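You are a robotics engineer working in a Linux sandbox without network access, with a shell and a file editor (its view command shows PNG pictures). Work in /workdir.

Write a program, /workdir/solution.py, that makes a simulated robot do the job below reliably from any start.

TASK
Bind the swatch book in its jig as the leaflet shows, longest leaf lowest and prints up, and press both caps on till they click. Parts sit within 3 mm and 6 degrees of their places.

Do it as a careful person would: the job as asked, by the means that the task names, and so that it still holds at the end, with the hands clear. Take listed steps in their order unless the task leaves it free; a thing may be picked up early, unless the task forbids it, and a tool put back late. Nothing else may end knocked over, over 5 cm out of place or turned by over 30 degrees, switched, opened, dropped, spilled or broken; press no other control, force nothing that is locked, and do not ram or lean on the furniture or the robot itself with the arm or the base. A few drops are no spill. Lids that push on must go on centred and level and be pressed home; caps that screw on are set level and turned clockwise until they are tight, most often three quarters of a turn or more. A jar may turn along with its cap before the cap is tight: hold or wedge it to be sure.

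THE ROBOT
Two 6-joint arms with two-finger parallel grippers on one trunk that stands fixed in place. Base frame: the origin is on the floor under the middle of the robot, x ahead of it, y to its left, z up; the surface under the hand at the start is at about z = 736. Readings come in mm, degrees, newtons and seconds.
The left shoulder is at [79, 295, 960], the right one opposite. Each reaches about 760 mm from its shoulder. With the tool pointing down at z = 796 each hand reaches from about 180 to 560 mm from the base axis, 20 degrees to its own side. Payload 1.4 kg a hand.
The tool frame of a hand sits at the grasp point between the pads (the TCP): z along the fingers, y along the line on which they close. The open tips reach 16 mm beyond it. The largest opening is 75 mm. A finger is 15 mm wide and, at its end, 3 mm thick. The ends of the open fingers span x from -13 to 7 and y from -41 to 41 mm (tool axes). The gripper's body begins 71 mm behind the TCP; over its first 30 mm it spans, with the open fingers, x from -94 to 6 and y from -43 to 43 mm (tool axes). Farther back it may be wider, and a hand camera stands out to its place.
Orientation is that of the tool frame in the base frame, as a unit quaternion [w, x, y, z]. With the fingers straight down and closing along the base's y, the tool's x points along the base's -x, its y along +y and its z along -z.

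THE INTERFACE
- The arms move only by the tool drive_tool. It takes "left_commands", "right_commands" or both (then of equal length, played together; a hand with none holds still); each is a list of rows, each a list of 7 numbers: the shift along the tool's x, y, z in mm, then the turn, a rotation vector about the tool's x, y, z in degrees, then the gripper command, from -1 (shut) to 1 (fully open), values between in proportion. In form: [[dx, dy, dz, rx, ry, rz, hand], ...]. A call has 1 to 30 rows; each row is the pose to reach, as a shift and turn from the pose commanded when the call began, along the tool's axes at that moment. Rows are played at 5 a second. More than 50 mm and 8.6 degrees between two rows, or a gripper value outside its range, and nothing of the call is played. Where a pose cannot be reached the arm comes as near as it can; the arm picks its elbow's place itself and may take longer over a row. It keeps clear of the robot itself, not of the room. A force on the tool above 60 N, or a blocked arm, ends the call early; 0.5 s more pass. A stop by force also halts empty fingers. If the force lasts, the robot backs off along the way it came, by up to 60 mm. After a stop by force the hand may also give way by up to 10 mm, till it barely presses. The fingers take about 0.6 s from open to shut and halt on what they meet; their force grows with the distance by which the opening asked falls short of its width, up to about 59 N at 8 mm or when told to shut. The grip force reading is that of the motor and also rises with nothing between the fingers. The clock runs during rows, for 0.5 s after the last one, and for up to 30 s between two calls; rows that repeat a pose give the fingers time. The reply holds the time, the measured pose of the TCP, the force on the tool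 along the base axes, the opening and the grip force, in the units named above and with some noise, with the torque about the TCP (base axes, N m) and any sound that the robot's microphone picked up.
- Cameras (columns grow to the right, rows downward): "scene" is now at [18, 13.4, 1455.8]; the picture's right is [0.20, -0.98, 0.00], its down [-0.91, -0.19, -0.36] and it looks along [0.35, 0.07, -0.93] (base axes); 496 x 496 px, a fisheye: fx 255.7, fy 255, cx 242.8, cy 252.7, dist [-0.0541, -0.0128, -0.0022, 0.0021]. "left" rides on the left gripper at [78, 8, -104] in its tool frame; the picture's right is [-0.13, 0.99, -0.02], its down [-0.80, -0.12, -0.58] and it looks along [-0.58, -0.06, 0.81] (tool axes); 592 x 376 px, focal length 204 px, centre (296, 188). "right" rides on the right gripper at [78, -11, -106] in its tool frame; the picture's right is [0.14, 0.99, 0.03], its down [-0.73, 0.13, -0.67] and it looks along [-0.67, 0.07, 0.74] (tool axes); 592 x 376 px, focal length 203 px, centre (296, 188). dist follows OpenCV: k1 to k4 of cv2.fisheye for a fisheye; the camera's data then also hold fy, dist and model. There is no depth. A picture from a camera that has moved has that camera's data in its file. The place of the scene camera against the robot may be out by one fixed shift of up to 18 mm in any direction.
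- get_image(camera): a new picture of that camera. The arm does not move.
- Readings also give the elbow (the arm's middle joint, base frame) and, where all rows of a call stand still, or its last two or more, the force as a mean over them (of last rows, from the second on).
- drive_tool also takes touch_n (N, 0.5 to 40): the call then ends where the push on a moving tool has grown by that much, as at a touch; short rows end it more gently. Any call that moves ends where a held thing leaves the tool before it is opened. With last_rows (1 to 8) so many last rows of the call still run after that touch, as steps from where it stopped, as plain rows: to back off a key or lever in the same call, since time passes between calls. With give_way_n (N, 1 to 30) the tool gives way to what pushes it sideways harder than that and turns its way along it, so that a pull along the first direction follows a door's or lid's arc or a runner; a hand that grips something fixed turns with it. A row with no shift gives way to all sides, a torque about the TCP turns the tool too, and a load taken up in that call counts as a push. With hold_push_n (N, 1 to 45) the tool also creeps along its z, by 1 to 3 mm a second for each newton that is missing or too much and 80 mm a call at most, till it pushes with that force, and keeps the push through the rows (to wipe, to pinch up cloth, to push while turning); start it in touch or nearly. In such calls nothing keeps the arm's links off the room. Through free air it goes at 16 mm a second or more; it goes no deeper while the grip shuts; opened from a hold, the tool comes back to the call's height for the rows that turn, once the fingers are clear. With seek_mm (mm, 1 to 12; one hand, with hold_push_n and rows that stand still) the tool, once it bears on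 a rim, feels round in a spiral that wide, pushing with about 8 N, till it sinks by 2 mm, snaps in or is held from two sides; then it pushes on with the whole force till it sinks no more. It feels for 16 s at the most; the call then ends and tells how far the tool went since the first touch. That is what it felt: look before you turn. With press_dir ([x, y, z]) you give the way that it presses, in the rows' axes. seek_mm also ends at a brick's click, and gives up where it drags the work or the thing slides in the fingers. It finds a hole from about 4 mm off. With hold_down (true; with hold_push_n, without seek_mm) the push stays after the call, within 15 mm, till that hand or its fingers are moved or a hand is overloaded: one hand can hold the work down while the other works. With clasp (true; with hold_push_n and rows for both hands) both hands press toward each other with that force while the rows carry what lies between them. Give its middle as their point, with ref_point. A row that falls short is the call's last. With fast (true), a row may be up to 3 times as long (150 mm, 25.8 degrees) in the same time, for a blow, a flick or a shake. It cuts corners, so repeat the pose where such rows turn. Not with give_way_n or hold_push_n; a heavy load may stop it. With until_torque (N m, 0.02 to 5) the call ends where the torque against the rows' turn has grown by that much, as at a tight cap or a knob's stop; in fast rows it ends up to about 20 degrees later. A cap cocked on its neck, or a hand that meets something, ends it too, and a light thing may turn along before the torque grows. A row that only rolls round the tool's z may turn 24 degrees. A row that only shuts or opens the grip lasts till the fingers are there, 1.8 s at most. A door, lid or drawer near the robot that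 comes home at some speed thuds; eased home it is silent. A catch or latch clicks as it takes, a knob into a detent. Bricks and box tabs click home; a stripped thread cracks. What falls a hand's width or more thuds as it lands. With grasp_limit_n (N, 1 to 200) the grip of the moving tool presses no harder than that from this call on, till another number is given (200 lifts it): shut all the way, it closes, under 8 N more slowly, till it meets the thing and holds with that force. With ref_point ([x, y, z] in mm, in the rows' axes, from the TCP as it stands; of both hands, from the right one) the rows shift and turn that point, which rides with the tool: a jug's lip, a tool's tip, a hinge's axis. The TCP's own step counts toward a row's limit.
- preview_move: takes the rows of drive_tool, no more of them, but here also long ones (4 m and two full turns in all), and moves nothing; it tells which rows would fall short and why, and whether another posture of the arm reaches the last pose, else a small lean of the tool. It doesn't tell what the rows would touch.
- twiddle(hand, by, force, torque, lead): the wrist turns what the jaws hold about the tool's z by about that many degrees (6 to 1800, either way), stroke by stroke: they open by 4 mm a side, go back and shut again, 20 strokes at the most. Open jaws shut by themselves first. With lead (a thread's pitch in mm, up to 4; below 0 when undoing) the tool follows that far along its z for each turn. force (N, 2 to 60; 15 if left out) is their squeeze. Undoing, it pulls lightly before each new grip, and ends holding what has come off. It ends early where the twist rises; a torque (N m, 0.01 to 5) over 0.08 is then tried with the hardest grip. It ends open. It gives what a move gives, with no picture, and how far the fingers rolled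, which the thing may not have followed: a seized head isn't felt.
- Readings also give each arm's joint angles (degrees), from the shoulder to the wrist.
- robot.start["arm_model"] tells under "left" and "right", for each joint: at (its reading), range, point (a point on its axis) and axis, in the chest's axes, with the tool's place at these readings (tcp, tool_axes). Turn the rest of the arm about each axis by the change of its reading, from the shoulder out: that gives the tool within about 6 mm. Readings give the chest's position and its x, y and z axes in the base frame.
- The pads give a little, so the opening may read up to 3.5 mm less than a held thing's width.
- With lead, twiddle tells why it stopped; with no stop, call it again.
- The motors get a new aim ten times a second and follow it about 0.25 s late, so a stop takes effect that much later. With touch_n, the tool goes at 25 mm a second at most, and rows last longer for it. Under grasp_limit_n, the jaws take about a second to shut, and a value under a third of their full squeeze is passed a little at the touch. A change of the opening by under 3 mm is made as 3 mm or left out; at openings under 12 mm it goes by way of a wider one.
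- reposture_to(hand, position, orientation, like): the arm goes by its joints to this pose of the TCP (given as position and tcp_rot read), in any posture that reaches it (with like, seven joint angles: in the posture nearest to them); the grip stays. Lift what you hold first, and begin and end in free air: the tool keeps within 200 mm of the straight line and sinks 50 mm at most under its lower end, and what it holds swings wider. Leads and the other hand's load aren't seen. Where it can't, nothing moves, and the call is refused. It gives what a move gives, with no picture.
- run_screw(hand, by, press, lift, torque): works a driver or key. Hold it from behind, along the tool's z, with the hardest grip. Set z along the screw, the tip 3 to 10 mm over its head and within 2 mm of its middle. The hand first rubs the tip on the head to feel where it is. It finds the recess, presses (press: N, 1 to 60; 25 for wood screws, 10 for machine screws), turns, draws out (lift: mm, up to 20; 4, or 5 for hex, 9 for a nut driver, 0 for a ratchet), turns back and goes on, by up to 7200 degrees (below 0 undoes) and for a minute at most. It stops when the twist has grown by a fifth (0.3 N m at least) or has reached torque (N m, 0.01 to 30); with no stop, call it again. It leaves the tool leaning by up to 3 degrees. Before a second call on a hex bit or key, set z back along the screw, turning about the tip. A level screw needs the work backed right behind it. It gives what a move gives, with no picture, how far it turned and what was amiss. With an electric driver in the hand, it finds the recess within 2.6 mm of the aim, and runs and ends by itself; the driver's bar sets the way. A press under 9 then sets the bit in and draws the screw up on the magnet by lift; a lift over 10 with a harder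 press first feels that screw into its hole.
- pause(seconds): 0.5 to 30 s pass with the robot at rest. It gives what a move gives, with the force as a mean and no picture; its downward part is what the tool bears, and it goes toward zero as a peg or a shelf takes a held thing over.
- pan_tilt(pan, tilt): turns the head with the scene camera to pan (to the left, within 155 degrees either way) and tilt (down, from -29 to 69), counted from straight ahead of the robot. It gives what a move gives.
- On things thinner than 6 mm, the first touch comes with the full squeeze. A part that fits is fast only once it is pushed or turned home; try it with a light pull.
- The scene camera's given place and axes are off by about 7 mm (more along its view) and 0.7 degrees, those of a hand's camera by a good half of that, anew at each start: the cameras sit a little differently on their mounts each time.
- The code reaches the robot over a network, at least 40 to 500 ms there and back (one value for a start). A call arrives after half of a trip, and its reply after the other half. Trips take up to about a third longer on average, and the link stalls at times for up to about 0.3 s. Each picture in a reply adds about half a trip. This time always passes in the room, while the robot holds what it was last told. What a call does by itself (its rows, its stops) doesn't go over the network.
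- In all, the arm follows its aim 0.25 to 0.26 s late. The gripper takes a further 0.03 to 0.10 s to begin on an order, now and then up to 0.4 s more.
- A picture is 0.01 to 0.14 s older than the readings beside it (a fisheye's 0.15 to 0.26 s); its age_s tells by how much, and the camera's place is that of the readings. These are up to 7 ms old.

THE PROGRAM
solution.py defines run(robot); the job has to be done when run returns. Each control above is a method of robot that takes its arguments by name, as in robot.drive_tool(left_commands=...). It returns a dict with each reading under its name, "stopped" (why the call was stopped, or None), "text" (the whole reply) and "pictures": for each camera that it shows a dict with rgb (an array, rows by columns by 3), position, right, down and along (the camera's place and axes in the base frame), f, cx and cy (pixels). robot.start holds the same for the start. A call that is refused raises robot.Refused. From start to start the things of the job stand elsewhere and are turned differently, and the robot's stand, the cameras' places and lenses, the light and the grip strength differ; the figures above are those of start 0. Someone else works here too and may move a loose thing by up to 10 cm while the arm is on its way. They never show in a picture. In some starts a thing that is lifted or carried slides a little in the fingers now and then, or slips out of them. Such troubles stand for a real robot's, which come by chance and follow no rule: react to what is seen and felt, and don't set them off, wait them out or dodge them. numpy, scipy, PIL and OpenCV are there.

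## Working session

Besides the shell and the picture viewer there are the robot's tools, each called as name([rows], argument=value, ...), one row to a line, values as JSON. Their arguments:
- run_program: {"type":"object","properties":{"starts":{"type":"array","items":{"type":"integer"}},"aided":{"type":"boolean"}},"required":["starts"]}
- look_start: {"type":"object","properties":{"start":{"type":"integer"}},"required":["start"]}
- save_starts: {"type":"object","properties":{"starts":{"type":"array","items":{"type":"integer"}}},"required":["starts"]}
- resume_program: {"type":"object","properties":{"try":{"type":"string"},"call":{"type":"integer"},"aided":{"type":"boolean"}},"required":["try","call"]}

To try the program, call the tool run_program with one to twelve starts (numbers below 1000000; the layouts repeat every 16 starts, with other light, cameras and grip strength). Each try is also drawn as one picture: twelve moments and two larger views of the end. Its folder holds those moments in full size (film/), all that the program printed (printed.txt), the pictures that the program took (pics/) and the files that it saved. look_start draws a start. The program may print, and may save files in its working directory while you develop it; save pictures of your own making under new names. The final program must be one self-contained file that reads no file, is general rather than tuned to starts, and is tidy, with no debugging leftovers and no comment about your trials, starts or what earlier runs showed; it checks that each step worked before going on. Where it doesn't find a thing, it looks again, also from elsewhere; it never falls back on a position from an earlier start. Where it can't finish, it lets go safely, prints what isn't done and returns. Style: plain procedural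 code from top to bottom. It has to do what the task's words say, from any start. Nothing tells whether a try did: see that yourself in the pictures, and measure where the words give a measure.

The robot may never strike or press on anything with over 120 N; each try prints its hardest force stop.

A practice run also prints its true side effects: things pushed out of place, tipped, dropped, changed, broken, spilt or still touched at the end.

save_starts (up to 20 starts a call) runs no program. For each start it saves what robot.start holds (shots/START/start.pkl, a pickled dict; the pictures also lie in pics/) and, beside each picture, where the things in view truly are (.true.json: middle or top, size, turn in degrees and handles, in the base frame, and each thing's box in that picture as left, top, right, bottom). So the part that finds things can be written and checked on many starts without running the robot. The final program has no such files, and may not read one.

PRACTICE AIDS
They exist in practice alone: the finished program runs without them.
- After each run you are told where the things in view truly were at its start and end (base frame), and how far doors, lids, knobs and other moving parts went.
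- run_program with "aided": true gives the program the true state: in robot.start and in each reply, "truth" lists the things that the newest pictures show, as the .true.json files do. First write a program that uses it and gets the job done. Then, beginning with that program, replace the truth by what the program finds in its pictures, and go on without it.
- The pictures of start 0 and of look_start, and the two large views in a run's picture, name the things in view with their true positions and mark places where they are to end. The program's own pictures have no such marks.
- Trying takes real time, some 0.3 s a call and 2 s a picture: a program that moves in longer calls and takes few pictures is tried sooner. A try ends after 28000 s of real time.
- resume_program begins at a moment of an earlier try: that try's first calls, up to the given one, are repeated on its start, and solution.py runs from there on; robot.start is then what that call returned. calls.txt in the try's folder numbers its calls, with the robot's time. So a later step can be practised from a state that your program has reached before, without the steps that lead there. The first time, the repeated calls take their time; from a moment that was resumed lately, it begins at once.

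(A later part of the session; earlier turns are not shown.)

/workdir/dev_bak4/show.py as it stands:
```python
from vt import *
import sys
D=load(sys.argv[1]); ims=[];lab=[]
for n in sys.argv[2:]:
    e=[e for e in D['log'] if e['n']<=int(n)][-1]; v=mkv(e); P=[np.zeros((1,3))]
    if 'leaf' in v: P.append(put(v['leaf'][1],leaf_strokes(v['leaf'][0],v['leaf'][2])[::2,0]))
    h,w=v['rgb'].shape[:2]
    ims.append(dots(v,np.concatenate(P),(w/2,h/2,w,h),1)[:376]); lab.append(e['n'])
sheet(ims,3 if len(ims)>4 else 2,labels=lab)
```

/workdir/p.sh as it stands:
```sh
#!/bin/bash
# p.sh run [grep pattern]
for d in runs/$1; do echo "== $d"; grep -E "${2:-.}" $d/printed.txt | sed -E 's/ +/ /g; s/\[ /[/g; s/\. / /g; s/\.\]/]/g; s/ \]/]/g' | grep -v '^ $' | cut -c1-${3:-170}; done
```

```bash
cd /workdir; ./p.sh '036*' '' 200 | head -120; cat dev/hist.py dev/show.py
```

```text
== runs/036_start1602
#0 CHECKPOINT zigzag leaf
#3 scene zigzag leaf [(0.67, array([218., 366])), (0.61, array([197., 482])), (0.5, array([242., 350])), (0.44, array([267., 388])), (0.42, array([151., 465]))]
#20 found zigzag leaf 0.95 [163.9 490.1 750.4 -0.8 -3.5 114.3]
#133 spots 227
#171 take left [-17.3 -0 13.3 -0 -170 -0] 1 [162.7 493.1 748.7 -1.2 -4.9 114.2]
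#177 hover [-5.8 -8.1 -12.7 1.1 -2.7 0.6] taps 3 elbow 142
#179 hover [-8.5 -8.2 -12.1 0.9 -3.4 0.6] taps 1 elbow 142
#181 high 8.68 [-4.7 -5.6 -8.9 3.1 0.5 -7] 0.5 2.5
#186 hover [-7.8 -4.6 -11.2 1.9 -3 0.3] taps 2 elbow 142
#187 hover [-8 -7.6 -11.2 2.5 -2.8 0.3] taps 0 elbow 142
#189 high 7.7 [-4.3 -3.8 -7.9 5.9 0.6 -7.5] 0.5 4
#189 SETBACK the fingers did not get into place
zigzag leaf: the fingers did not get into place
#221 found zigzag leaf 1 [193 476.9 749.4 -1.5 -2.3 98.6]
#344 spots 216
#382 take left [-18.6 -0 12.6 -0 -175 -0] 1 [189.5 483.2 748.6 -2.1 -4.7 98.9]
#386 hover [-7.9 -6.8 -12 1.3 -2.9 0.3] taps 1 elbow 143
#388 high 9.48 [-6.3 -5.3 -9.3 3.9 -0 -7.1] 0.5 2.5
#393 hover [-10.9 -3.4 -11.8 2.1 -3.3 -1.3] taps 2 elbow 142
#395 hover [-11.1 -6.7 -12 3.3 -3.2 -0.1] taps 1 elbow 142
#397 high 10.8 [-5.1 -2.6 -11 12 0 -5.6] 0.5 4
#397 SETBACK the fingers did not get into place
zigzag leaf: the fingers did not get into place
#408 found zigzag leaf 1 [218.7 465.6 748 0.3 -0.2 83.7]
#554 spots 210
#595 take left [-27.3 -0 13.3 -0 -170 -0] 1 [214.7 470.9 745.6 0.9 -0.6 83.6]
#606 hover [-4.5 -5.8 -17.8 2.1 -2.1 0.5] taps 7 elbow 135
#615 hover [-4.5 -6.2 -17.8 2.2 -1.9 0.2] taps 7 elbow 135
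#624 hover [-4.5 -6.2 -17.9 2.6 -2 0.4] taps 7 elbow 135
#635 hover [-6.5 -8.9 -17.8 1.7 -2.5 0.1] taps 7 elbow 135
#644 hover [-6.5 -9.2 -17.8 1.6 -2.4 0.1] taps 7 elbow 135
#653 hover [-6.5 -9.1 -17.9 1.9 -2.6 0.1] taps 7 elbow 135
#664 hover [-6.8 -8.4 -17.4 2.3 -2.6 0.3] taps 7 elbow 135
#673 hover [-6.8 -8.5 -17.3 2.1 -2.7 0.2] taps 7 elbow 135
#682 hover [-6.9 -8.6 -17.3 2.1 -2.7 0.2] taps 7 elbow 135
#684 high 14 [8.4 -15.4 -12.9 4.3 3 -0.2] 0.5 2.5
#688 hover [-8.5 -4 -11.2 1.6 -3.3 0.2] taps 1 elbow 136
#690 high -0.0658 [0.7 1 0.2 0.3 -0.3 -0.1] 0.5 4
#691 width 53.8 54.6
#693 held [0.6 -0.1 0.1 -0.1 0.3 -0.1]
#706 found zigzag leaf 1 [316.6 -47.6 736.5 -0.5 1 53.1]
#934 spots 184
#944 take right [-38.6 -0 12.6 -0 -175 -0] 1 [319.5 -46.3 743.1 -0.2 0.2 53.3]
#948 hover [-7.6 -2.4 -13.1 0.2 -2.3 -0.2] taps 1 elbow 100
#950 high 0.367 [0.1 0.4 -0.4 -0.9 0.2 -0.3] 0.5 2.5
#951 width 53.5 54.6
#953 held [0.3 0.1 0.3 -0.4 -0 -0.1]
#966 found zigzag leaf 1 [262.1 143.6 745.9 -1 0.5 97.1]
#972 take left [-41.4 0 12.6 179.8 0 7.9] 1 [262.8 141.3 744 -1.1 0.6 97.1]
#977 hover [-6.9 1.4 -12.3 -1.3 -1.9 0.1] taps 2 elbow 119
#979 hover [-7.8 5.9 -12.5 -2.6 -2 0.1] taps 1 elbow 119
#981 high 1.07 [0.3 -0.6 -1 -1.1 0.3 0.2] 0.5 2.5
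#982 width 53.5 54.6
#984 held [-0.6 0.2 -0.2 0 0.4 0.3]
#986 tips [96.59 0.06] 0.724 True
#991 hover [-1.1 1.1 3.1 0.7 0.1 -0.4] taps 2 elbow 109
#994 hover [-0.8 -2.7 3.7 -0.2 -0.3 0.2] taps 2 elbow 109
#995 hover [-1.3 -1.6 3.3 0.1 -0.4 0.1] taps 0 elbow 109
#997 entered [0.4 0.5 -6.6 -0.1 -1.6 -0.1]
#999 down -0.663
#999 hover [-0.3 0.7 0 0.4 0.1 -0.1] taps 0 elbow 110
#1003 bound zigzag leaf 0.868 [-0.1 0.4 -0.7 0.1 0.2 -0.2] 1.01
#1003 tips [96.67 0.02] 0.671 True
#1003 CHECKPOINT title cover
#1006 scene title cover [(0.9, array([463., -245])), (0.52, array([529., -189])), (0.37, array([448., 18])), (0.36, array([470., -154])), (0.33, array([473., 96]))]
#1009 found title cover 1 [455.6 -244.9 765.1 -1 -0.5 -110.4]
#1012 spots 256
#1022 take right [-32.7 0 10.8 179.3 0 15.7] 1 [456.2 -243.5 765.1 -1.2 -0.7 -110.5]
#1027 hover [0.8 -6.6 -12.3 1.3 -1.5 0.7] taps 2 elbow 69
#1028 hover [-1.9 -4.4 -11.7 0.6 -2.2 0.2] taps 0 elbow 69
#1030 high 1.91 [-0.3 -1.2 -2.1 -0.3 -1.3 0.2] 2.44 0.5
#1033 hover [-2.4 -5.1 -14.8 1.5 -1.8 -0] taps 0 elbow 69
#1035 high -0.917 [-1.1 0.2 0.7 -0.1 -0.5 -0.2] 2.44 1.45
#1036 width 53.8 54.6
#1038 held [1.3 -0.1 1.4 0.1 -0.5 -0.2]
#1052 found title cover 0.961 [245.8 123.9 746.8 -0.7 0.3 127.3]
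#1058 take left [-41.4 0 12.6 179.8 0 7.9] 1 [246.9 122.1 744.8 -0.6 0.7 127.3]
#1063 hover [-5.9 -2.6 -12.7 -0.1 -2 0.4] taps 2 elbow 112
#1064 hover [-8.6 0.9 -12.5 -1.4 -2.6 -0.1] taps 0 elbow 112
#1066 high 0.644 [-1 -0.5 -0.7 -1 -0.5 -0.1] 0.5 2.5
#1067 width 53.8 54.6
#1069 held [1.7 -0.6 0.5 0.2 -0.5 -0.8]
#1072 tips [96.67 0.22] 0.559 True
#1078 hover [-2.5 0.6 5.8 -0.4 0.6 0.2] taps 3 elbow 110
#1080 hover [-2.2 -3.8 6.2 -1.5 0.5 -0.1] taps 1 elbow 110
#1082 entered [0.2 0.3 -5.8 -0.3 -0.2 -0.1]
#1084 down -1.08
#1084 hover [0.3 0.7 0 0 -0.2 -0.3] taps 0 elbow 111
#1088 bound title cover 0.895 [0.3 0.1 -0.2 0.1 -0.3 -0.6] 1.01
#1088 tips [96.98 0.11] 0.73 True
#1088 CHECKPOINT square
#1091 askew [0 2.58 0.74] -0.287
#1098 hover [-3.7 2 -11.2 -1 -1 0.1] taps 1 elbow 100
#1100 stack -10.8
#1101 hover [0.9 -1.3 -0 -0.2 0.5 0.1] taps 1 elbow 101
#1102 stack width 54.2
#1107 askew [0 0.14 0.42] -0.187
#1107 CHECKPOINT 0
#1110 scene caps [(0.98, array([282., 14])), (0.93, array([442., 76])), (0.48, array([402., 50])), (0.44, array([362., 44])), (0.17, array([402., 24]))]
#1116 found cap 1 [278.8 9.3 741.7 0 0 0]
#1260 plan left [281.4 6.2 762.8 -70.2 -150.6 -9.2] [346.2 218.2 806.4 -28.7 -162.7 -3.8] True
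#1268 hover [-3.4 -2.6 -14.8 -0.1 -2 0.2] taps 2 elbow 73
#1270 hover [-3.6 0.7 -14.6 -1.3 -2.1 -0.3] taps 1 elbow 73
#1272 high 1.16 [0.9 -1.1 -1 -1 0.1 -0.3] 0 0.5
#1273 width 15.2 16.2
#1275 held cap [-2.7 -0.1 21.4 -177.3 -0.3 -23.7]
#1277 tips [96.98 -0.09] 0.807 True
#1285 hover [-1.9 -0.1 7.4 -0.7 0.9 -0.2] taps 5 elbow 98
#1286 hover [-4.1 -0 6.5 -0.9 1.3 0.2] taps 0 elbow 98
#1288 entered [-0.4 0.2 -5.9 -0.9 0.1 0.2]
#1292 on post 1 [-0.3 0.4 -1.5 0 0.1 -0]
#1300 hover [-2.1 -0.7 -9.8 -0.2 -1 0.1] taps 2 elbow 116
#1302 hover [-4.8 2 -9.8 -1.1 -1.7 0.2] taps 1 elbow 116
#1304 touch [-0.5 -0.2 -1.7 -0.5 -0.1 0.1] [-2.1, -0.3, 4.1] left [344.9 221.6 803.7 34.1 176.7 0]
#1305 press 8 [-0.5, -0.2, 5.6]
#1306 press 14 [1.1, -0.6, 11.5]
#1307 press 20 [0.5, -0.8, 18.2]
#1308 REPLY ['heard: snap']
#1308 press 26 [1.1, -1.1, 22.9]
from vt import *
import sys
D=load(sys.argv[1]); last={}
for e in D['log']:
    for t in e['truth'] or []:
        if t['name'].startswith(tuple(sys.argv[2:])):
            k=(t['centre'],t['yaw'],t['tilt'])
            if last.get(t['name'])!=k: print(e['n'],t['name'][:5],*[int(x) for x in (*k[0],k[1],k[2])],end=' | ')
            last[t['name']]=k
from vt import *
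import sys
D=load(sys.argv[1]); ims=[];lab=[]
for n in sys.argv[2:]:
    z=n.endswith('z'); n=n.rstrip('z')
    e=[e for e in D['log'] if e['n']<=int(n)][-1]; v=mkv(e); P=[np.zeros((1,3))]; c=None
    if 'leaf' in v: P.append(put(v['leaf'][1],leaf_strokes(v['leaf'][0],v['leaf'][2])[::2,0])); c=v['leaf'][1][:3,3]
    if 'cap' in v: T,s=v['cap']; P.append(put(T,drum(T,[8*s]*2,(0,12*s))[:,0])); c=T[:3,3]
    if 'tips' in v: P.append(put(v['tips'][0],v['tips'][1]*PAIR)); c=v['tips'][0][:3,3]
    if 'jig' in v: P.append(put(v['jig'],np.r_[strokes(oblong(-BOARD_X,BOARD_X,BOARD_Y),10)[:,0],oblong(-SCREW[0],*SCREW)]))
    h,w=v['rgb'].shape[:2]
    ims.append(dots(v,np.concatenate(P),(*pixels(v,c),140,110),3) if z else dots(v,np.concatenate(P),(w/2,h/2,420,376),1)); lab.append(e['n'])
sheet(ims,min(len(ims),3 if len(ims)!=4 else 2),labels=lab)
```

```bash
cd /workdir/dev; python3 -W ignore hist.py 036_start1602 long zig; echo; python3 -W ignore show.py 036_start1602 171 181 189 388 606 684; cat ../shots/2/pics/*scene*.true.json | head -80 | tr -d ' \n'
```

```text
3 zigza 195 439 741 -67 5 | 3 long  350 456 746 -110 0 | 181 zigza 202 433 741 -74 5 | 181 long  360 447 746 -110 0 | 184 long  360 447 746 -109 0 | 189 zigza 208 426 741 -82 5 | 189 long  370 437 746 -109 0 | 221 zigza 209 426 741 -82 5 | 388 zigza 214 420 741 -90 5 | 388 long  379 429 746 -109 0 | 391 zigza 216 419 741 -91 5 | 391 long  382 426 746 -109 0 | 397 zigza 221 415 739 -97 0 | 397 long  390 418 746 -109 0 | 408 long  391 418 746 -109 0 | 598 long  392 416 746 -109 0 | 607 long  393 416 746 -109 0 | 627 long  396 413 746 -109 0 | 656 long  398 410 746 -108 0 | 684 long  404 394 746 -108 0 | 687 long  402 394 746 -108 0 | 693 zigza 222 416 767 -97 1 | 706 zigza 296 -82 739 -128 0 | 953 zigza 297 -83 768 -128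 0 | 966 zigza 270 106 739 -84 0 | 984 zigza 268 104 767 -84 0 | 986 zigza 364 157 797 -84 1 | 989 zigza 363 177 782 -84 1 | 992 zigza 367 178 782 -83 2 | 995 zigza 366 177 782 -83 2 | 997 zigza 364 178 771 -83 2 | 999 zigza 364 178 764 -83 1 | 1003 zigza 364 178 762 -83 0 | 1107 zigza 364 178 762 -84 0 | 
{"time_s":0.0,"things":[{"name":"floralswatchleaf","centre":[289.0,464.0,757.0],"size":[217.0,55.0,4.0],"yaw":-73.0,"tilt":0,"foot_top_z":[755.0,759.0],"box":[103,267,164,287]},{"name":"stripedswatchleaf","centre":[372.0,-198.0,759.0],"size":[182.0,55.0,4.0],"yaw":75.0,"tilt":0,"foot_top_z":[757.0,761.0],"box":[308,281,367,325]},{"name":"spottedswatchleaf","centre":[375.0,490.0,754.0],"size":[147.0,55.0,4.0],"yaw":-72.0,"tilt":12,"foot_top_z":[737.0,772.0],"box":[119,245,157,264]},{"name":"zigzagswatchleaf","centre":[202.0,438.0,750.0],"size":[111.0,55.0,4.0],"yaw":-75.0,"tilt":25,"foot_top_z":[737.0,764.0],"box":[114,292,146,313]},{"name":"titlecover","centre":[465.0,-223.0,759.0],"size":[76.0,55.0,4.0],"yaw":68.0,"tilt":0,"foot_top_z":[757.0,761.0],"box":[334,266,360,291]},{"name":"postcap","centre":[443.0,72.0,744.0],"size":[16.0,16.0,14.0],"yaw":-15.0,"tilt":0,"foot_top_z":[737.0,751.0]},{"name":"postcap","centre":[281.0,13.0,744.0],"size":[16.0,16.0,14.0],"yaw":123.0,"tilt":0,"foot_top_z":[737.0,751.0]},{"name":"longleafrest","centre":[346.0,455.0,746.0],"size":[76.0,270.0,19.0],"yaw":-108.0,"tilt":0,"foot_top_z":[737.0,755.0],"box":[109,233,176,297]},{"name":"shortleafrest","centre":[417.0,-210.0,747.0],"size":[83.0,183.0,20.0],"yaw":-105.0,"tilt":0,"foot_top_z":[737.0,757.0],"box":[319,264,359,323]},{"name":"backcover","centre":[371.0,123.0,760.0],"size":[227.0,61.0,34.0],"yaw":-83.0,"tilt":0,"foot_top_z":[743.0,777.0],"box":[200,271,275,296]}]}
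```

View /workdir/pics/a.png

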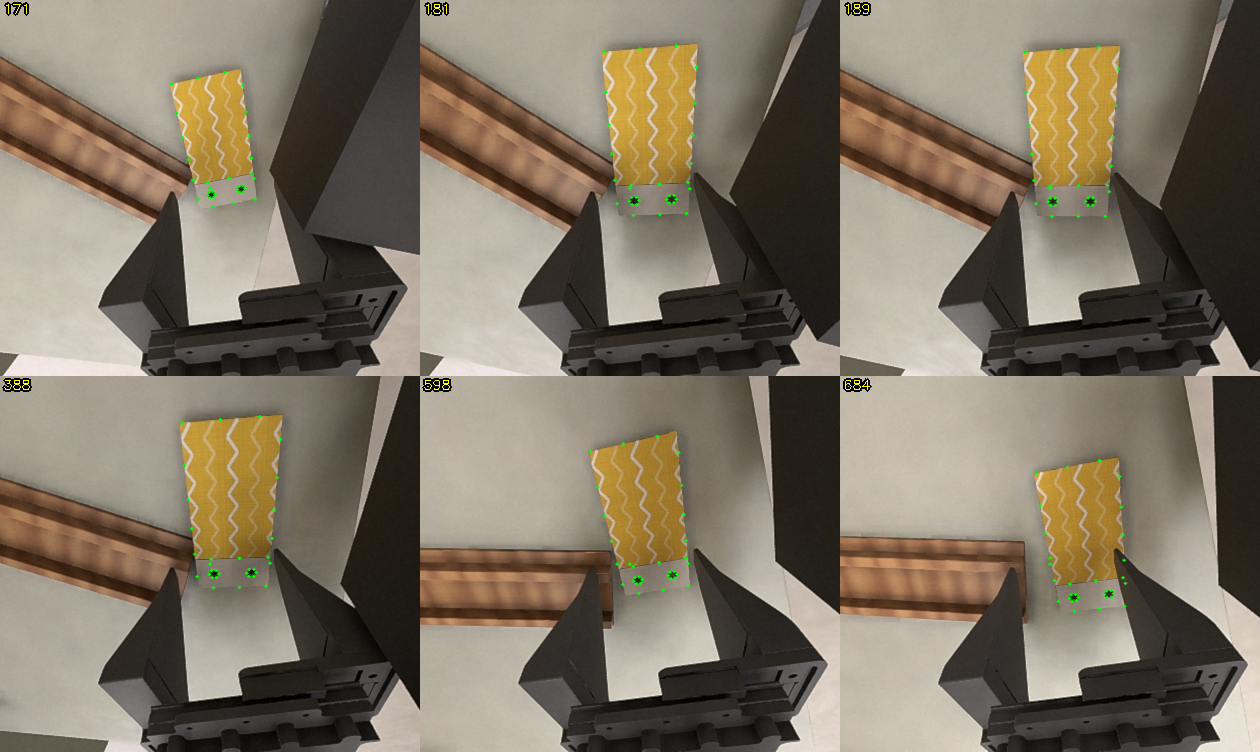

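```bash
cd /workdir; cat dev/vis.py dev/things.py
```

```text
# ---------------------------------------------------------------- pictures

OPEN = 75.0
# Outline of a finger in the tool frame, y counted from its pad: the outer edge down to the tip, then the inner one.
FINGER = np.array([(6, 22.5, -50), (5.75, 7.35, -13.47), (5.52, 2.6, 13.86), (5.52, 0, 13.86), (-6.73, -0.39, 12.54),
                   (-44.8, 1.72, -30)])


def camera_pose(picture):
    T = pose(picture["position"])
    T[:3, :3] = Rotation.from_matrix(np.column_stack([picture[k] for k in ("right", "down", "along")])).as_matrix()
    return T


def pixels(view, points):
    """Where points of the camera's frame lie in its picture."""
    if "dist" in view:
        r = np.hypot(points[..., 0], points[..., 1]) + 1e-9
        t = np.arctan2(r, points[..., 2])
        gain = t * (1 + sum(k * t ** (2 * i + 2) for i, k in enumerate(view["dist"]))) / r
    else:
        gain = 1 / np.maximum(points[..., 2], 1)
    centre = np.array([view["cx"], view["cy"]]) - 0.5
    return points[..., :2] * gain[..., None] * [view["f"], view.get("fy", view["f"])] + centre


def sample(image, uv, how=cv2.INTER_CUBIC):
    uv = np.clip(uv, -9, 999).astype(np.float32)
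    return cv2.remap(image, uv[..., 0], uv[..., 1], how)


def ramp(value, zero, one):
    return np.clip((value - zero) / (one - zero), 0, 1)


def hide(mask, uv, margin=2):
    corners = [np.round(uv).astype(np.int32)]
    cv2.fillPoly(mask, corners, 0)
    cv2.polylines(mask, corners, True, 0, 2 * margin)


def beside_gripper(view, mount, width):
    """1 where a hand's camera sees past its own gripper."""
    mask = np.ones(view["rgb"].shape[:2], np.float32)
    finger = np.vstack([[(6, 25, -66), (6, 25, -54)], FINGER, [(-85, 2, -75)]]) + [0, width / 2, 0]
    body = [(6, -75, -62), (6, 75, -62), (6, 75, -105), (6, -75, -105)]
    for outline in (finger, finger * [1, -1, 1], body):
        hide(mask, pixels(view, put(inv(mount), outline)))
    return mask


def plane_pixels(view, x, y, z):
    """Pixels of points of the base frame, and which of them the view shows."""
    points = put(inv(view["pose"]), np.dstack([x, y, z + 0 * x]))
    uv = pixels(view, points)
    return uv, sample(view["clear"], uv, cv2.INTER_NEAREST) * (points[..., 2] > 30)


def table_colour(view, table):
    uv, seen = plane_pixels(view, *np.meshgrid(np.arange(240, 700, 6.0), np.arange(-600, 600, 6.0)), table)
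    rgb = sample(cv2.blur(view["rgb"], (3, 3)), uv)[seen > 0] + 1.0
    if len(rgb) < 200:
        rgb = view["rgb"][view["clear"] > 0] + 1.0
    pale = rgb.min(1) / rgb.max(1)
    rgb = rgb[pale >= min(0.62, np.median(pale))]
    return np.median(rgb[rgb.sum(1) >= 0.6 * np.percentile(rgb.sum(1), 90)], 0)


def likeness(view, kind):
    """How much (0 to 1) each pixel has this kind of colour."""
    hue, sat, val = cv2.split(cv2.cvtColor(cv2.GaussianBlur(view["colour"], (0, 0), 0.6), cv2.COLOR_RGB2HSV))
    if kind in HUES:
        middle, spread, least_sat, least_val = HUES[kind]
        off = abs((hue - middle + 180) % 360 - 180)
        return (ramp(off, spread + 4, spread - 4) * ramp(sat, 0.7 * least_sat, 1.3 * least_sat)
                * ramp(val, 0.8 * least_val, 1.2 * least_val))
    if kind == "dark":
        return ramp(val, 0.62, 0.48) * ramp(sat * val, 0.17, 0.1)
    if kind == "pale":
        return ramp(val, 0.55, 0.75) * ramp(sat, 0.25, 0.15)
    if kind == "coloured":
        return 1 - likeness(view, "pale")
    grey = view["colour"].min(2)
    if kind == "clutter":
        edges = cv2.morphologyEx(cv2.GaussianBlur(grey, (0, 0), 1), cv2.MORPH_GRADIENT, np.ones((3, 3)))
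        return np.maximum(ramp(edges, 0.08, 0.16), ramp(sat, 0.2, 0.3))
    patch = np.ones((5, 5) if "dist" in view else (15, 15))
    if kind == "lilac":
        blue = cv2.GaussianBlur(view["colour"][..., 2] - view["colour"][..., 1], (0, 0), 0.7)
        return ramp(cv2.morphologyEx(np.maximum(blue, -0.03), cv2.MORPH_TOPHAT, patch), 0.025, 0.1)
    paper = cv2.morphologyEx(cv2.blur(grey, (2, 2)), cv2.MORPH_CLOSE, patch)
    return ramp(grey / (paper + 0.01), 0.95, 0.7) * ramp(paper, 0.65, 0.85)


# Hue, its spread, least saturation and least brightness, with the table taken as white.
HUES = {"purple": (266, 27, 0.22, 0.25), "teal": (183, 24, 0.22, 0.3), "red": (354, 21, 0.4, 0.4),
        "yellow": (52, 18, 0.42, 0.75), "wood": (28, 24, 0.2, 0.25)}


def soft(view, kind):
    return cv2.GaussianBlur(likeness(view, kind), (0, 0), 1)


def match(view, boxes, z, xs, ys, headings, step=2.5, count=1):
    """Best (score, pose) of a flat thing at height z. A box is: kind of colour, x from, x to, y from, y to, weight."""
    x, y = np.meshgrid(np.arange(xs[0] - 150, xs[1] + 150, step), np.arange(ys[0] - 150, ys[1] + 150, step))
    uv, seen = plane_pixels(view, x, y, z)
    maps = {kind: (sample(likeness(view, kind), uv, cv2.INTER_LINEAR) * seen + 0.3 * (1 - seen)).astype(np.float32)
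            for kind in {box[0] for box in boxes}}
    middle = (min(box[1] for box in boxes) + max(box[2] for box in boxes)) / 2
    n = int(max(np.hypot(abs(box[i] - middle), box[k]) for box in boxes for i in (1, 2) for k in (3, 4)) / step) + 1
    grid = np.dstack([*np.meshgrid(*[np.arange(-n, n + 1) * step] * 2), np.zeros((2 * n + 1,) * 2)])
    best, turn = np.full(x.shape, -9.0), np.zeros(x.shape)
    for heading in headings:
        u, v, _ = put(pose((middle, 0, 0), (0, 0, -heading)), grid).transpose(2, 0, 1)
        kernels = dict.fromkeys(maps, 0)
        for kind, x0, x1, y0, y1, weight in boxes:
            inside = ramp(np.minimum(u - x0, x1 - u), -step / 2, step / 2)
            inside = inside * ramp(np.minimum(v - y0, y1 - v), -step / 2, step / 2)
            kernels[kind] = kernels[kind] + weight * inside / inside.sum()
        score = sum(cv2.filter2D(maps[kind], -1, kernels[kind]) for kind in maps)
        turn[score > best] = heading
        best = np.maximum(best, score)
    best[(x < xs[0]) | (x > xs[1]) | (y < ys[0]) | (y > ys[1])] = -9
    best -= 1 - cv2.blur(seen.astype(np.float32), (n, n))
    found = []
    for _ in range(count):
        i = np.unravel_index(best.argmax(), best.shape)
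        found.append((best[i], pose((x[i], y[i], z), (0, 0, turn[i])) @ pose((-middle, 0, 0))))
        best[np.hypot(x - x[i], y - y[i]) < 25] = -9
    return found


def box_score(view, boxes, T):
    """The score of match for one pose in the camera's frame."""
    maps, score = {kind: likeness(view, kind) for kind in {box[0] for box in boxes}}, 0
    for kind, x0, x1, y0, y1, weight in boxes:
        x, y = np.meshgrid(np.arange(x0 + 0.5, x1, 1.5), np.arange(y0 + 0.5, y1, 1.5))
        uv = pixels(view, put(T, np.dstack([x, y, 0 * x])))
        seen = sample(view["clear"], uv, cv2.INTER_NEAREST)
        score += weight * (sample(maps[kind], uv, cv2.INTER_LINEAR) * seen).sum() / (seen.sum() + 1)
    return score


def strokes(corners, length=6.0, trim=1.5):
    """A line through the corners, cut into short strokes (n x 2 x 3)."""
    parts = []
    for a, b in zip(np.array(corners, float), np.array(corners[1:], float)):
        span = norm(b - a)
        points = a + (b - a) * np.linspace(trim, span - trim, max(1, round(span / length)) + 1)[:, None] / span
        parts.append(np.stack([points[:-1], points[1:]], 1))
    return np.concatenate(parts)


def oblong(x0, x1, half, z=0.0):
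    return np.array([(x1, half, z), (x1, -half, z), (x0, -half, z), (x0, half, z), (x1, half, z)])


def ring(x, y, z, radius, count=12):
    t = np.linspace(2 * np.pi, 0, count + 1)
    return np.column_stack([x + radius * np.cos(t), y + radius * np.sin(t), z + 0 * t])


def find_edges(image, clear, ends, reach):
    """For strokes in a picture: the edge point near each, the stroke's outward normal, and the edge's contrast."""
    along = ends[:, 1] - ends[:, 0]
    normal = along[:, ::-1] * [1, -1] / (np.linalg.norm(along, axis=1)[:, None] + 1e-9)
    offsets = np.arange(-reach - 1, reach + 1.01, 0.25)
    line = ends[:, :1] + along[:, None] * np.linspace(0.07, 0.93, 7)[:, None]
    uv = (line[:, :, None] + normal[:, None, None] * offsets[:, None]).reshape(-1, len(offsets), 2)
    profile = sample(image, uv).reshape(len(ends), 7, len(offsets), -1).mean(1)
    seen = sample(clear, uv, cv2.INTER_NEAREST).reshape(len(ends), 7, -1).min(1)
    fall = profile[:, :-6] - profile[:, 6:]
    fall = fall[..., 0] if image.ndim == 2 else np.linalg.norm(fall, axis=2)
    before, here, after, offsets = fall[:, :-2], fall[:, 1:-1], fall[:, 2:], offsets[4:-4]
    score = here * (here >= before) * (here > after) * seen[:, :-8] * seen[:, 8:] * (1 - 0.4 * (offsets / reach) ** 2)
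    i = np.arange(len(ends)), score.argmax(1)
    shift = offsets[i[1]] + 0.125 * (before[i] - after[i]) / np.minimum(before[i] - 2 * here[i] + after[i], -1e-6)
    good = score[i] > 0
    return ends.mean(1) + normal * (shift * good)[:, None], normal, here[i] * good


def fit(view, outline, spread, image, reaches, start=None, clear=None, contrast=0.12):
    """Numbers x (near 0 by spread) that lay the strokes outline(x) on edges, and which strokes found theirs."""
    x = np.zeros(len(spread)) if start is None else start
    clear = view["clear"] if clear is None else clear
    for reach in reaches:
        point, normal, strength = find_edges(image, clear, pixels(view, outline(x)), reach)
        slack = 0.1 + 0.15 * reach
        gaps, *nudged = [((pixels(view, outline(x + step)).mean(1) - point) * normal).sum(1)
                         for step in [0, *np.diag(spread) / 1000]]
        slope, step = (np.array(nudged) - gaps).T * 1000, np.zeros(len(x))
        for width in (6 * slack, 3 * slack, 1.5 * slack, 1.5 * slack):
            weight = ramp(strength, contrast / 2, 2 * contrast) / np.hypot(1, (gaps + slope @ step) / width) / slack
            pull = slope.T * weight**2
            step = -np.linalg.solve(pull @ slope + np.eye(len(x)), pull @ gaps + x / spread)
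        x, gaps = x + step * spread, gaps + slope @ step
    seen = sample(clear, pixels(view, outline(x)), cv2.INTER_NEAREST).min(1) > 0
    return x, np.where(seen, (abs(gaps) < 2 * slack) & (strength > contrast), np.nan)


def rim(T, edges, depth):
    """The top edges of a slab at T in the camera's frame; where a side face shows, its lower edge instead."""
    along = edges[:, 1] - edges[:, 0]
    to_camera = inv(T)[:3, 3] - edges[:, 0]
    shows = along[:, 0] * to_camera[:, 1] > along[:, 1] * to_camera[:, 0]
    return edges - shows[:, None, None] * depth * UP


def fit_mount(views, mount):
    """Where a hand's camera truly sits on the tool, from the outline of the open fingers in its pictures."""
    edges = np.concatenate([strokes(FINGER[:3], 8, 2), strokes(FINGER[2:4], 8, 0.4), strokes(FINGER[3:5], 4, 2),
                            strokes(FINGER[4:], 8, 3)]) + [0, OPEN / 2, 0]
    edges = np.concatenate([edges[:, ::-1], edges * [1, -1, 1]])
    darkness = -np.mean([view["colour"].mean(2) for view in views], 0)
    x, found = fit(views[0], lambda x: put(inv(pose(x[:3]) @ mount @ pose(turn=x[3:])), edges),
                   np.array([3, 2, 4, 0.3, 0.3, 0.3]), darkness, (14, 8, 4, 3, 2, 2), clear=np.ones_like(darkness))
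    return pose(x[:3]) @ mount @ pose(turn=x[3:]), np.mean(found)
# ---------------------------------------------------------------- what the things look like

# The leaves in binding order: length, colour of the print. A leaf's frame lies on its upper face midway between the
# holes, x toward the head. These are the measures at size 1; the size of the set is measured against the jig.
LEAVES = {"floral leaf": (215, "purple"), "striped leaf": (180, "teal"), "spotted leaf": (145, "red"),
          "zigzag leaf": (110, "yellow"), "title cover": (75, None)}
HEAD, HALF, THICK, HOLE_Y, HOLE_R = 13.0, 27.0, 3.9, 14.0, 3.5
PAIR = np.array([(0, HOLE_Y, 0), (0, -HOLE_Y, 0)])


def leaf_boxes(name, size):
    length, colour = LEAVES[name]
    tail = HEAD - length
    holes = [("ink", -3, 3, y - 3, y + 3, 0.12) for y in (-HOLE_Y, HOLE_Y)]
    if colour:
        boxes = [(colour, tail, -HEAD, -HALF, HALF, 1.2), (colour, tail, HEAD, HALF + 1, HALF + 10, -0.4),
                 (colour, tail, HEAD, -HALF - 10, -HALF - 1, -0.4), (colour, tail - 10, tail, -HALF, HALF, -0.2),
                 (colour, -HEAD, HEAD, -HALF, HALF, -0.2), ("pale", -HEAD, HEAD, -HALF, HALF, 0.1)]
    else:
        boxes = [("pale", tail, HEAD, -HALF, HALF, 0.4), ("coloured", tail + 6, HEAD - 4, 4 - HALF, HALF - 4, -1),
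                 ("pale", tail, HEAD, HALF + 1, HALF + 9, -0.2), ("pale", tail, HEAD, -HALF - 9, -HALF - 1, -0.2),
                 ("lilac", tail - 1, tail + 4, -HALF, HALF, 0.5), ("lilac", tail - 14, tail - 4, -HALF, HALF, -0.5),
                 ("lilac", tail + 6, -19, -14, -6, 0.6), ("lilac", tail + 6, HEAD, -3, HALF, -1),
                 ("ink", tail + 6, -19, -13, -7, 0.3), ("ink", tail + 6, -19, 2, 7, 0.2),
                 ("ink", tail + 8, -8, 11, 23, -0.4), ("ink", -11, 10, -8, 8, -0.3)]
    return [(kind, *(size * v for v in box), weight) for kind, *box, weight in boxes + holes]


def hole_strokes(size):
    return size * np.concatenate([strokes(ring(0, y, 0, HOLE_R)[::-1], trim=0) for y in (HOLE_Y, -HOLE_Y)])


def leaf_strokes(name, size):
    """The edges on a leaf's upper face; the rims of the holes come last."""
    length, colour = LEAVES[name]
    line = -HEAD if colour else HEAD - length + 2.7
    lines = [oblong(HEAD - length, HEAD, HALF), [(line, HALF, 0), (line, -HALF, 0)]]
    return np.concatenate([size * strokes(corners, 10) for corners in lines] + [hole_strokes(size)])


def fit_pose(view, T, edges, spread, image, reaches, start=None, **options):
    """Refine a thing's pose in the camera's frame. T is what is expected, give or take spread (mm and degrees)."""
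    step = np.eye(4) if start is None else inv(T) @ start
    x, found = fit(view, lambda x: put(T @ pose(x[:3], x[3:]), edges), np.array(spread, float), image, reaches,
                   np.r_[step[:3, 3], turn_of(step)], **options)
    return T @ pose(x[:3], x[3:]), found


def share(found, least=10):
    return np.nansum(found) / max(least, np.isfinite(found).sum())


def onto_spots(view, T, image, centres, radii, reach, step=1.0):
    """T (camera's frame) slid in its plane to where round spots are darker than all about them, and by how much."""
    shifts = np.array([(x, y, 0) for x, y in itertools.product(*[np.arange(-r, r + step / 2, step) for r in reach])])
    depths = []
    for centre in centres:
        points = np.vstack([ring(*centre, radii[0], 5)] + [ring(*centre, radius) for radius in radii[1:]])
        uv = pixels(view, put(T, shifts[:, None] + points))
        values = np.where(sample(view["clear"], uv, cv2.INTER_NEAREST), sample(image, uv), np.nan)
        depths.append(np.fmax(np.sort(values[:, 6:], 1)[:, 1:4].mean(1) - values[:, :5].mean(1), 0))
    score = np.min(depths, 0) + 0.3 * np.max(depths, 0) - 0.002 * np.linalg.norm(shifts, axis=1)
    return T @ pose(shifts[score.argmax()]), score.max()


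def fit_leaf(view, name, size, guess, reach, tilts=(0,)):
    """Pose of a leaf in the camera's frame, and how well (0 to 1) its outline, holes and print fit."""
    grey, edges, holes = view["colour"].min(2), leaf_strokes(name, size), hole_strokes(size)
    smooth = cv2.GaussianBlur(grey, (0, 0), 1)
    guess = onto_spots(view, guess, smooth, size * PAIR, (2.2, 6.5, 9), (reach, min(reach, 9)))[0]
    fits = []
    for roll, pitch in itertools.product(tilts, tilts):
        T = guess @ pose(turn=(roll, pitch, 0))
        if reach:
            T = fit_pose(view, T, holes, (3, 3, 6, 0.1, 0.1, 3), grey, (4, 2), contrast=0.08)[0]
        T, found = fit_pose(view, T, edges, (3, 3, 5, 1, 1, 2), view["colour"], (4, 2.5, 1.5), contrast=0.08)
        fits.append((T, 0.6 * share(found[:-24], 15) + 0.4 * share(found[-24:], 24) - np.hypot(roll, pitch) / 400))
        if fits[-1][1] > 0.92:
            break
    T, quality = max(fits, key=lambda fit: fit[1])
    view["print"] = box_score(view, leaf_boxes(name, size), T)  #D
    return T, min(quality, 0.3 + box_score(view, leaf_boxes(name, size), T))


def leaf_near(view, name, size, guess):
    """Like fit_leaf, searching no farther from the guess than it has to."""
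    seen, quality = None, -9
    for reach, tilts, enough in (0, (0,), 0.85), (10, (0,), 0.7), (16, (0, 7, -7, 15, -15), 0):
        other, better = fit_leaf(view, name, size, guess, reach, tilts)
        if better > quality + 0.06:
            seen, quality = other, better
        if quality > enough:
            break
    view["leaf"] = name, seen, size  #D
    view["q"] = quality  #D
    return seen, quality


def spot_leaf(view, name, size, near, radius):
    """Pose (base frame) and fit of a leaf whose middle lies within radius of a place, as a hand's camera sees it."""
    x, y, z = near
    T = match(view, leaf_boxes(name, size), z, (x - radius, x + radius), (y - radius, y + radius),
              range(0, 360, 4), 2.0)[0][1]
    length, colour = LEAVES[name]
    about = pose((-size * (length if colour else length - 2 * HEAD), 0, 0), (0, 0, 180))
    seen, quality = None, -9
    for tilts in (0,), (0, 7, -7, 15, -15, 25, -25):
        if quality < 0.88:
            fits = [fit_leaf(view, name, size, inv(view["pose"]) @ guess, 16, tilts) for guess in (T, T @ about)]
            if max(fit[1] for fit in fits) > quality + 0.06:
                seen, quality = max(fits, key=lambda fit: fit[1])
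    return view["pose"] @ seen, quality


# The jig's frame lies in the middle of its board's upper face, x toward the posts.
BOARD_X, BOARD_Y, BOARD_THICK, SCREW = 133.4, 45.5, 6.0, (126.5, 29.85, 0.5)
END = np.array([(BOARD_X, SCREW[1], 0), (BOARD_X, -SCREW[1], 0)])
JIG_BOXES = [("dark", -105, 105, -27, 27, 1), ("dark", -138, 138, -46, 46, -0.7), ("wood", -138, 138, 33, 46, 0.5),
             ("wood", -138, 138, -46, -33, 0.5), ("wood", 122, 138, -46, 46, 0.25), ("wood", -138, -122, -46, 46, 0.25)]


def fit_jig(view, guess, spread, reaches):
    """Pose of the jig in the camera's frame, from its board's outline and screws, and how well it fits."""
    edges, wood = rim(guess, strokes(oblong(-BOARD_X, BOARD_X, BOARD_Y), 8, 3), BOARD_THICK), soft(view, "wood")
    T = fit_pose(view, guess, edges, spread, wood, reaches)[0]
    screws = [screw for screw in oblong(-SCREW[0], *SCREW)[:4] if put(T, screw)[2] < 260]
    if screws:
        T = onto_spots(view, T, wood, screws, (2, 5.6), (reaches[0], 1))[0]
    edges = np.concatenate([edges] + [strokes(ring(*screw, 4), trim=0) for screw in screws])
    T, found = fit_pose(view, guess, edges, spread, view["colour"], (3, 2, 1.5), T)
    return T, share(found, 20)


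def shows_end(view, jig):
    """Whether a picture holds each of the screws beyond the posts, which fix the jig's place along its length."""
    return pixels(view, put(jig, END))[:, 1] > 4


# The back cover: half its length and width, its thickness; its posts' place from its middle , height and radius.
COVER_X, COVER_Y, COVER_THICK, POST_X, POST_TOP, POST_R = 112.5, 30.0, 5.0, 96.0, 34.0, 2.75
RECESS, FENCE = 1.016, 4.0  # a cover above this size lies on top of the jig's fences


def fit_cover(view):
    """Pose of the back cover in the jig's frame, and its size."""
    edges = strokes(oblong(-COVER_X, COVER_X, COVER_Y), 10, 3)
    x, found = fit(view, lambda x: put(view["jig"] @ pose((x[0], x[1], 6), (0, 0, x[2])), (1 + x[3]) * edges),
                   np.array([8, 8, 4, 0.05]), soft(view, "dark"), (14, 8, 4, 3, 2))
    return pose((x[0], x[1], 0), (0, 0, x[2])), 1 + x[3], share(found)


def find_skew(view, T, image, near, far, half, reach):
    """By how many degrees a bright strip is turned about the origin of T, by its edges from near to far behind that."""
    x, y, side = (v.ravel() for v in np.meshgrid(np.linspace(-far, -near, 16), (0.5, 1, 2, 3), (1, -1)))
    turns = np.arange(-reach, reach, 0.1)
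    inside, outside = (pixels(view, np.array([put(T @ pose(turn=turn * UP), np.c_[x, side * out, 0 * x]) for turn in turns]))
                       for out in (half - y, half + y))
    seen = sample(view["clear"], inside, cv2.INTER_NEAREST) * sample(view["clear"], outside, cv2.INTER_NEAREST)
    return turns[((sample(image, inside) - sample(image, outside)) * seen).sum(1).argmax()]


def fit_tips(view, size, guess, reach, height, which):
    """Pose (camera's frame) of the point midway between the posts' tips, and how well they show.

    The posts are brighter than the back cover, and darker than paper that lies this height below their tips. The shiny
    tips themselves may be either."""
    grey = np.log(cv2.GaussianBlur(view["colour"].mean(2), (0, 0), 0.5) + 0.1)
    gradient = np.dstack(np.gradient(grey)[::-1]) * view["clear"][..., None]
    gradient /= np.hypot(np.linalg.norm(gradient, axis=2, keepdims=True), 0.08)
    shifts = np.array([(x, y, 0) for x, y in itertools.product(np.arange(-reach, reach + 0.1, 0.2), repeat=2)])

    def darker_within(edges):
        ends = pixels(view, put(guess, edges))
        normal = (ends[:, 1] - ends[:, 0])[:, ::-1] * [1, -1]
        found = sample(gradient, pixels(view, put(guess, shifts[:, None] + edges.mean(1))), cv2.INTER_LINEAR)
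        return (found * normal).sum((1, 2)) / np.linalg.norm(normal, axis=1).sum()

    score, shape = -0.01 * np.linalg.norm(shifts, axis=1), size * np.array([1.5, POST_R, 3.2 if height else POST_R])
    for centre in size * PAIR[list(which)]:
        shank = darker_within(centre + drum(guess @ pose(centre), shape, (0, -2.5, -height or -10), 1))
        tip = darker_within(strokes(ring(*centre, shape[0]), trim=0))
        score = score + (0.7 * shank + np.maximum(-0.6 * tip, 0.25 * tip) if height else -0.5 * (shank + tip)) / len(which)
    best = shifts[score.argmax()]
    rival = score[np.linalg.norm(shifts - best, axis=1) > 1.6].max()
    return guess @ pose(best), min(score.max(), 4 * (score.max() - rival))


# A cap's frame lies in the middle of its mouth, z toward its domed top.
CAP_R, CAP_SIDE, CAP_TOP = 8.0, 12.0, 14.0
CAP_BOXES = [("purple", -7, 7, -7, 7, 1.3), ("purple", -24, 24, -24, 24, -2)]


def drum(T, radii, heights, length=4):
    """The silhouette of a round thing that stands at T in the camera's frame."""
    points = np.concatenate([ring(0, 0, z, radius, 16)[1:] for radius, z in zip(radii, heights)])
    seen = put(T, points)
    hull = cv2.convexHull((seen[:, :2] / seen[:, 2:]).astype(np.float32), returnPoints=False)[:, 0]
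    return strokes(points[[*hull, hull[0]]], length, 0)


def fit_cap(view, size, guess, spread, reaches):
    purple = soft(view, "purple")
    shape = [size * CAP_R] * 2, (0, size * CAP_SIDE)
    T = fit_pose(view, guess, drum(guess, *shape), spread, purple, reaches)[0]
    T, found = fit_pose(view, guess, drum(T, *shape), spread, view["colour"], (2, 1.5), T)
    return T, share(found) * sample(purple, pixels(view, put(T, [[UP, size * CAP_SIDE * UP]]))).max()


def spot_cap(view, size, near, radius):
    """Pose (base frame) and fit of a cap within radius of a place on the table, or on something that lies there."""
    (x, y, z), fits = near, []
    for height in 0, 12, 24, 36:
        T = match(view, CAP_BOXES, z + height + 8, (x - radius, x + radius), (y - radius, y + radius), [0], 1.5)[0][1]
        seen, quality = fit_cap(view, size, inv(view["pose"]) @ T @ pose((0, 0, -8)), (9, 9, 5, 0.5, 0.5, 0.01), (6, 3))
        fits.append((view["pose"] @ seen, quality - 0.1 * (height > 0)))
    return max(fits, key=lambda fit: fit[1])


def leaflet_outline(view, table, heading):
    """The part of the table's plane that the leaflet hides, found by its two small pictures of the bound book."""
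    x, y = np.meshgrid(np.arange(350, 950, 3.0), np.arange(-500, 500, 3.0))
    uv, _ = plane_pixels(view, x, y, table)
    near = [cv2.dilate(cv2.blur(sample(likeness(view, kind), uv), (3, 3)), np.ones((13, 13))) for kind in ("red", "teal")]
    near = np.min(near, 0)
    points = np.dstack([x, y])[near > max(0.1, near.max() / 3)]
    if not len(points):
        return None
    spread, axes = np.linalg.eigh(np.cov(points.T, bias=True))
    if spread[1] > 30**2:
        heading = np.degrees(np.arctan2(*axes[::-1, 1])) % 180
    corners = strokes([(-160, 50, 0), (345, 50, 0), (450, -500, 0), (-240, -500, 0), (-160, 50, 0)], 50, 0)[:, 0]
    return put(pose((*(points.min(0) + points.max(0)) / 2, table), (0, 0, heading)), corners)
```

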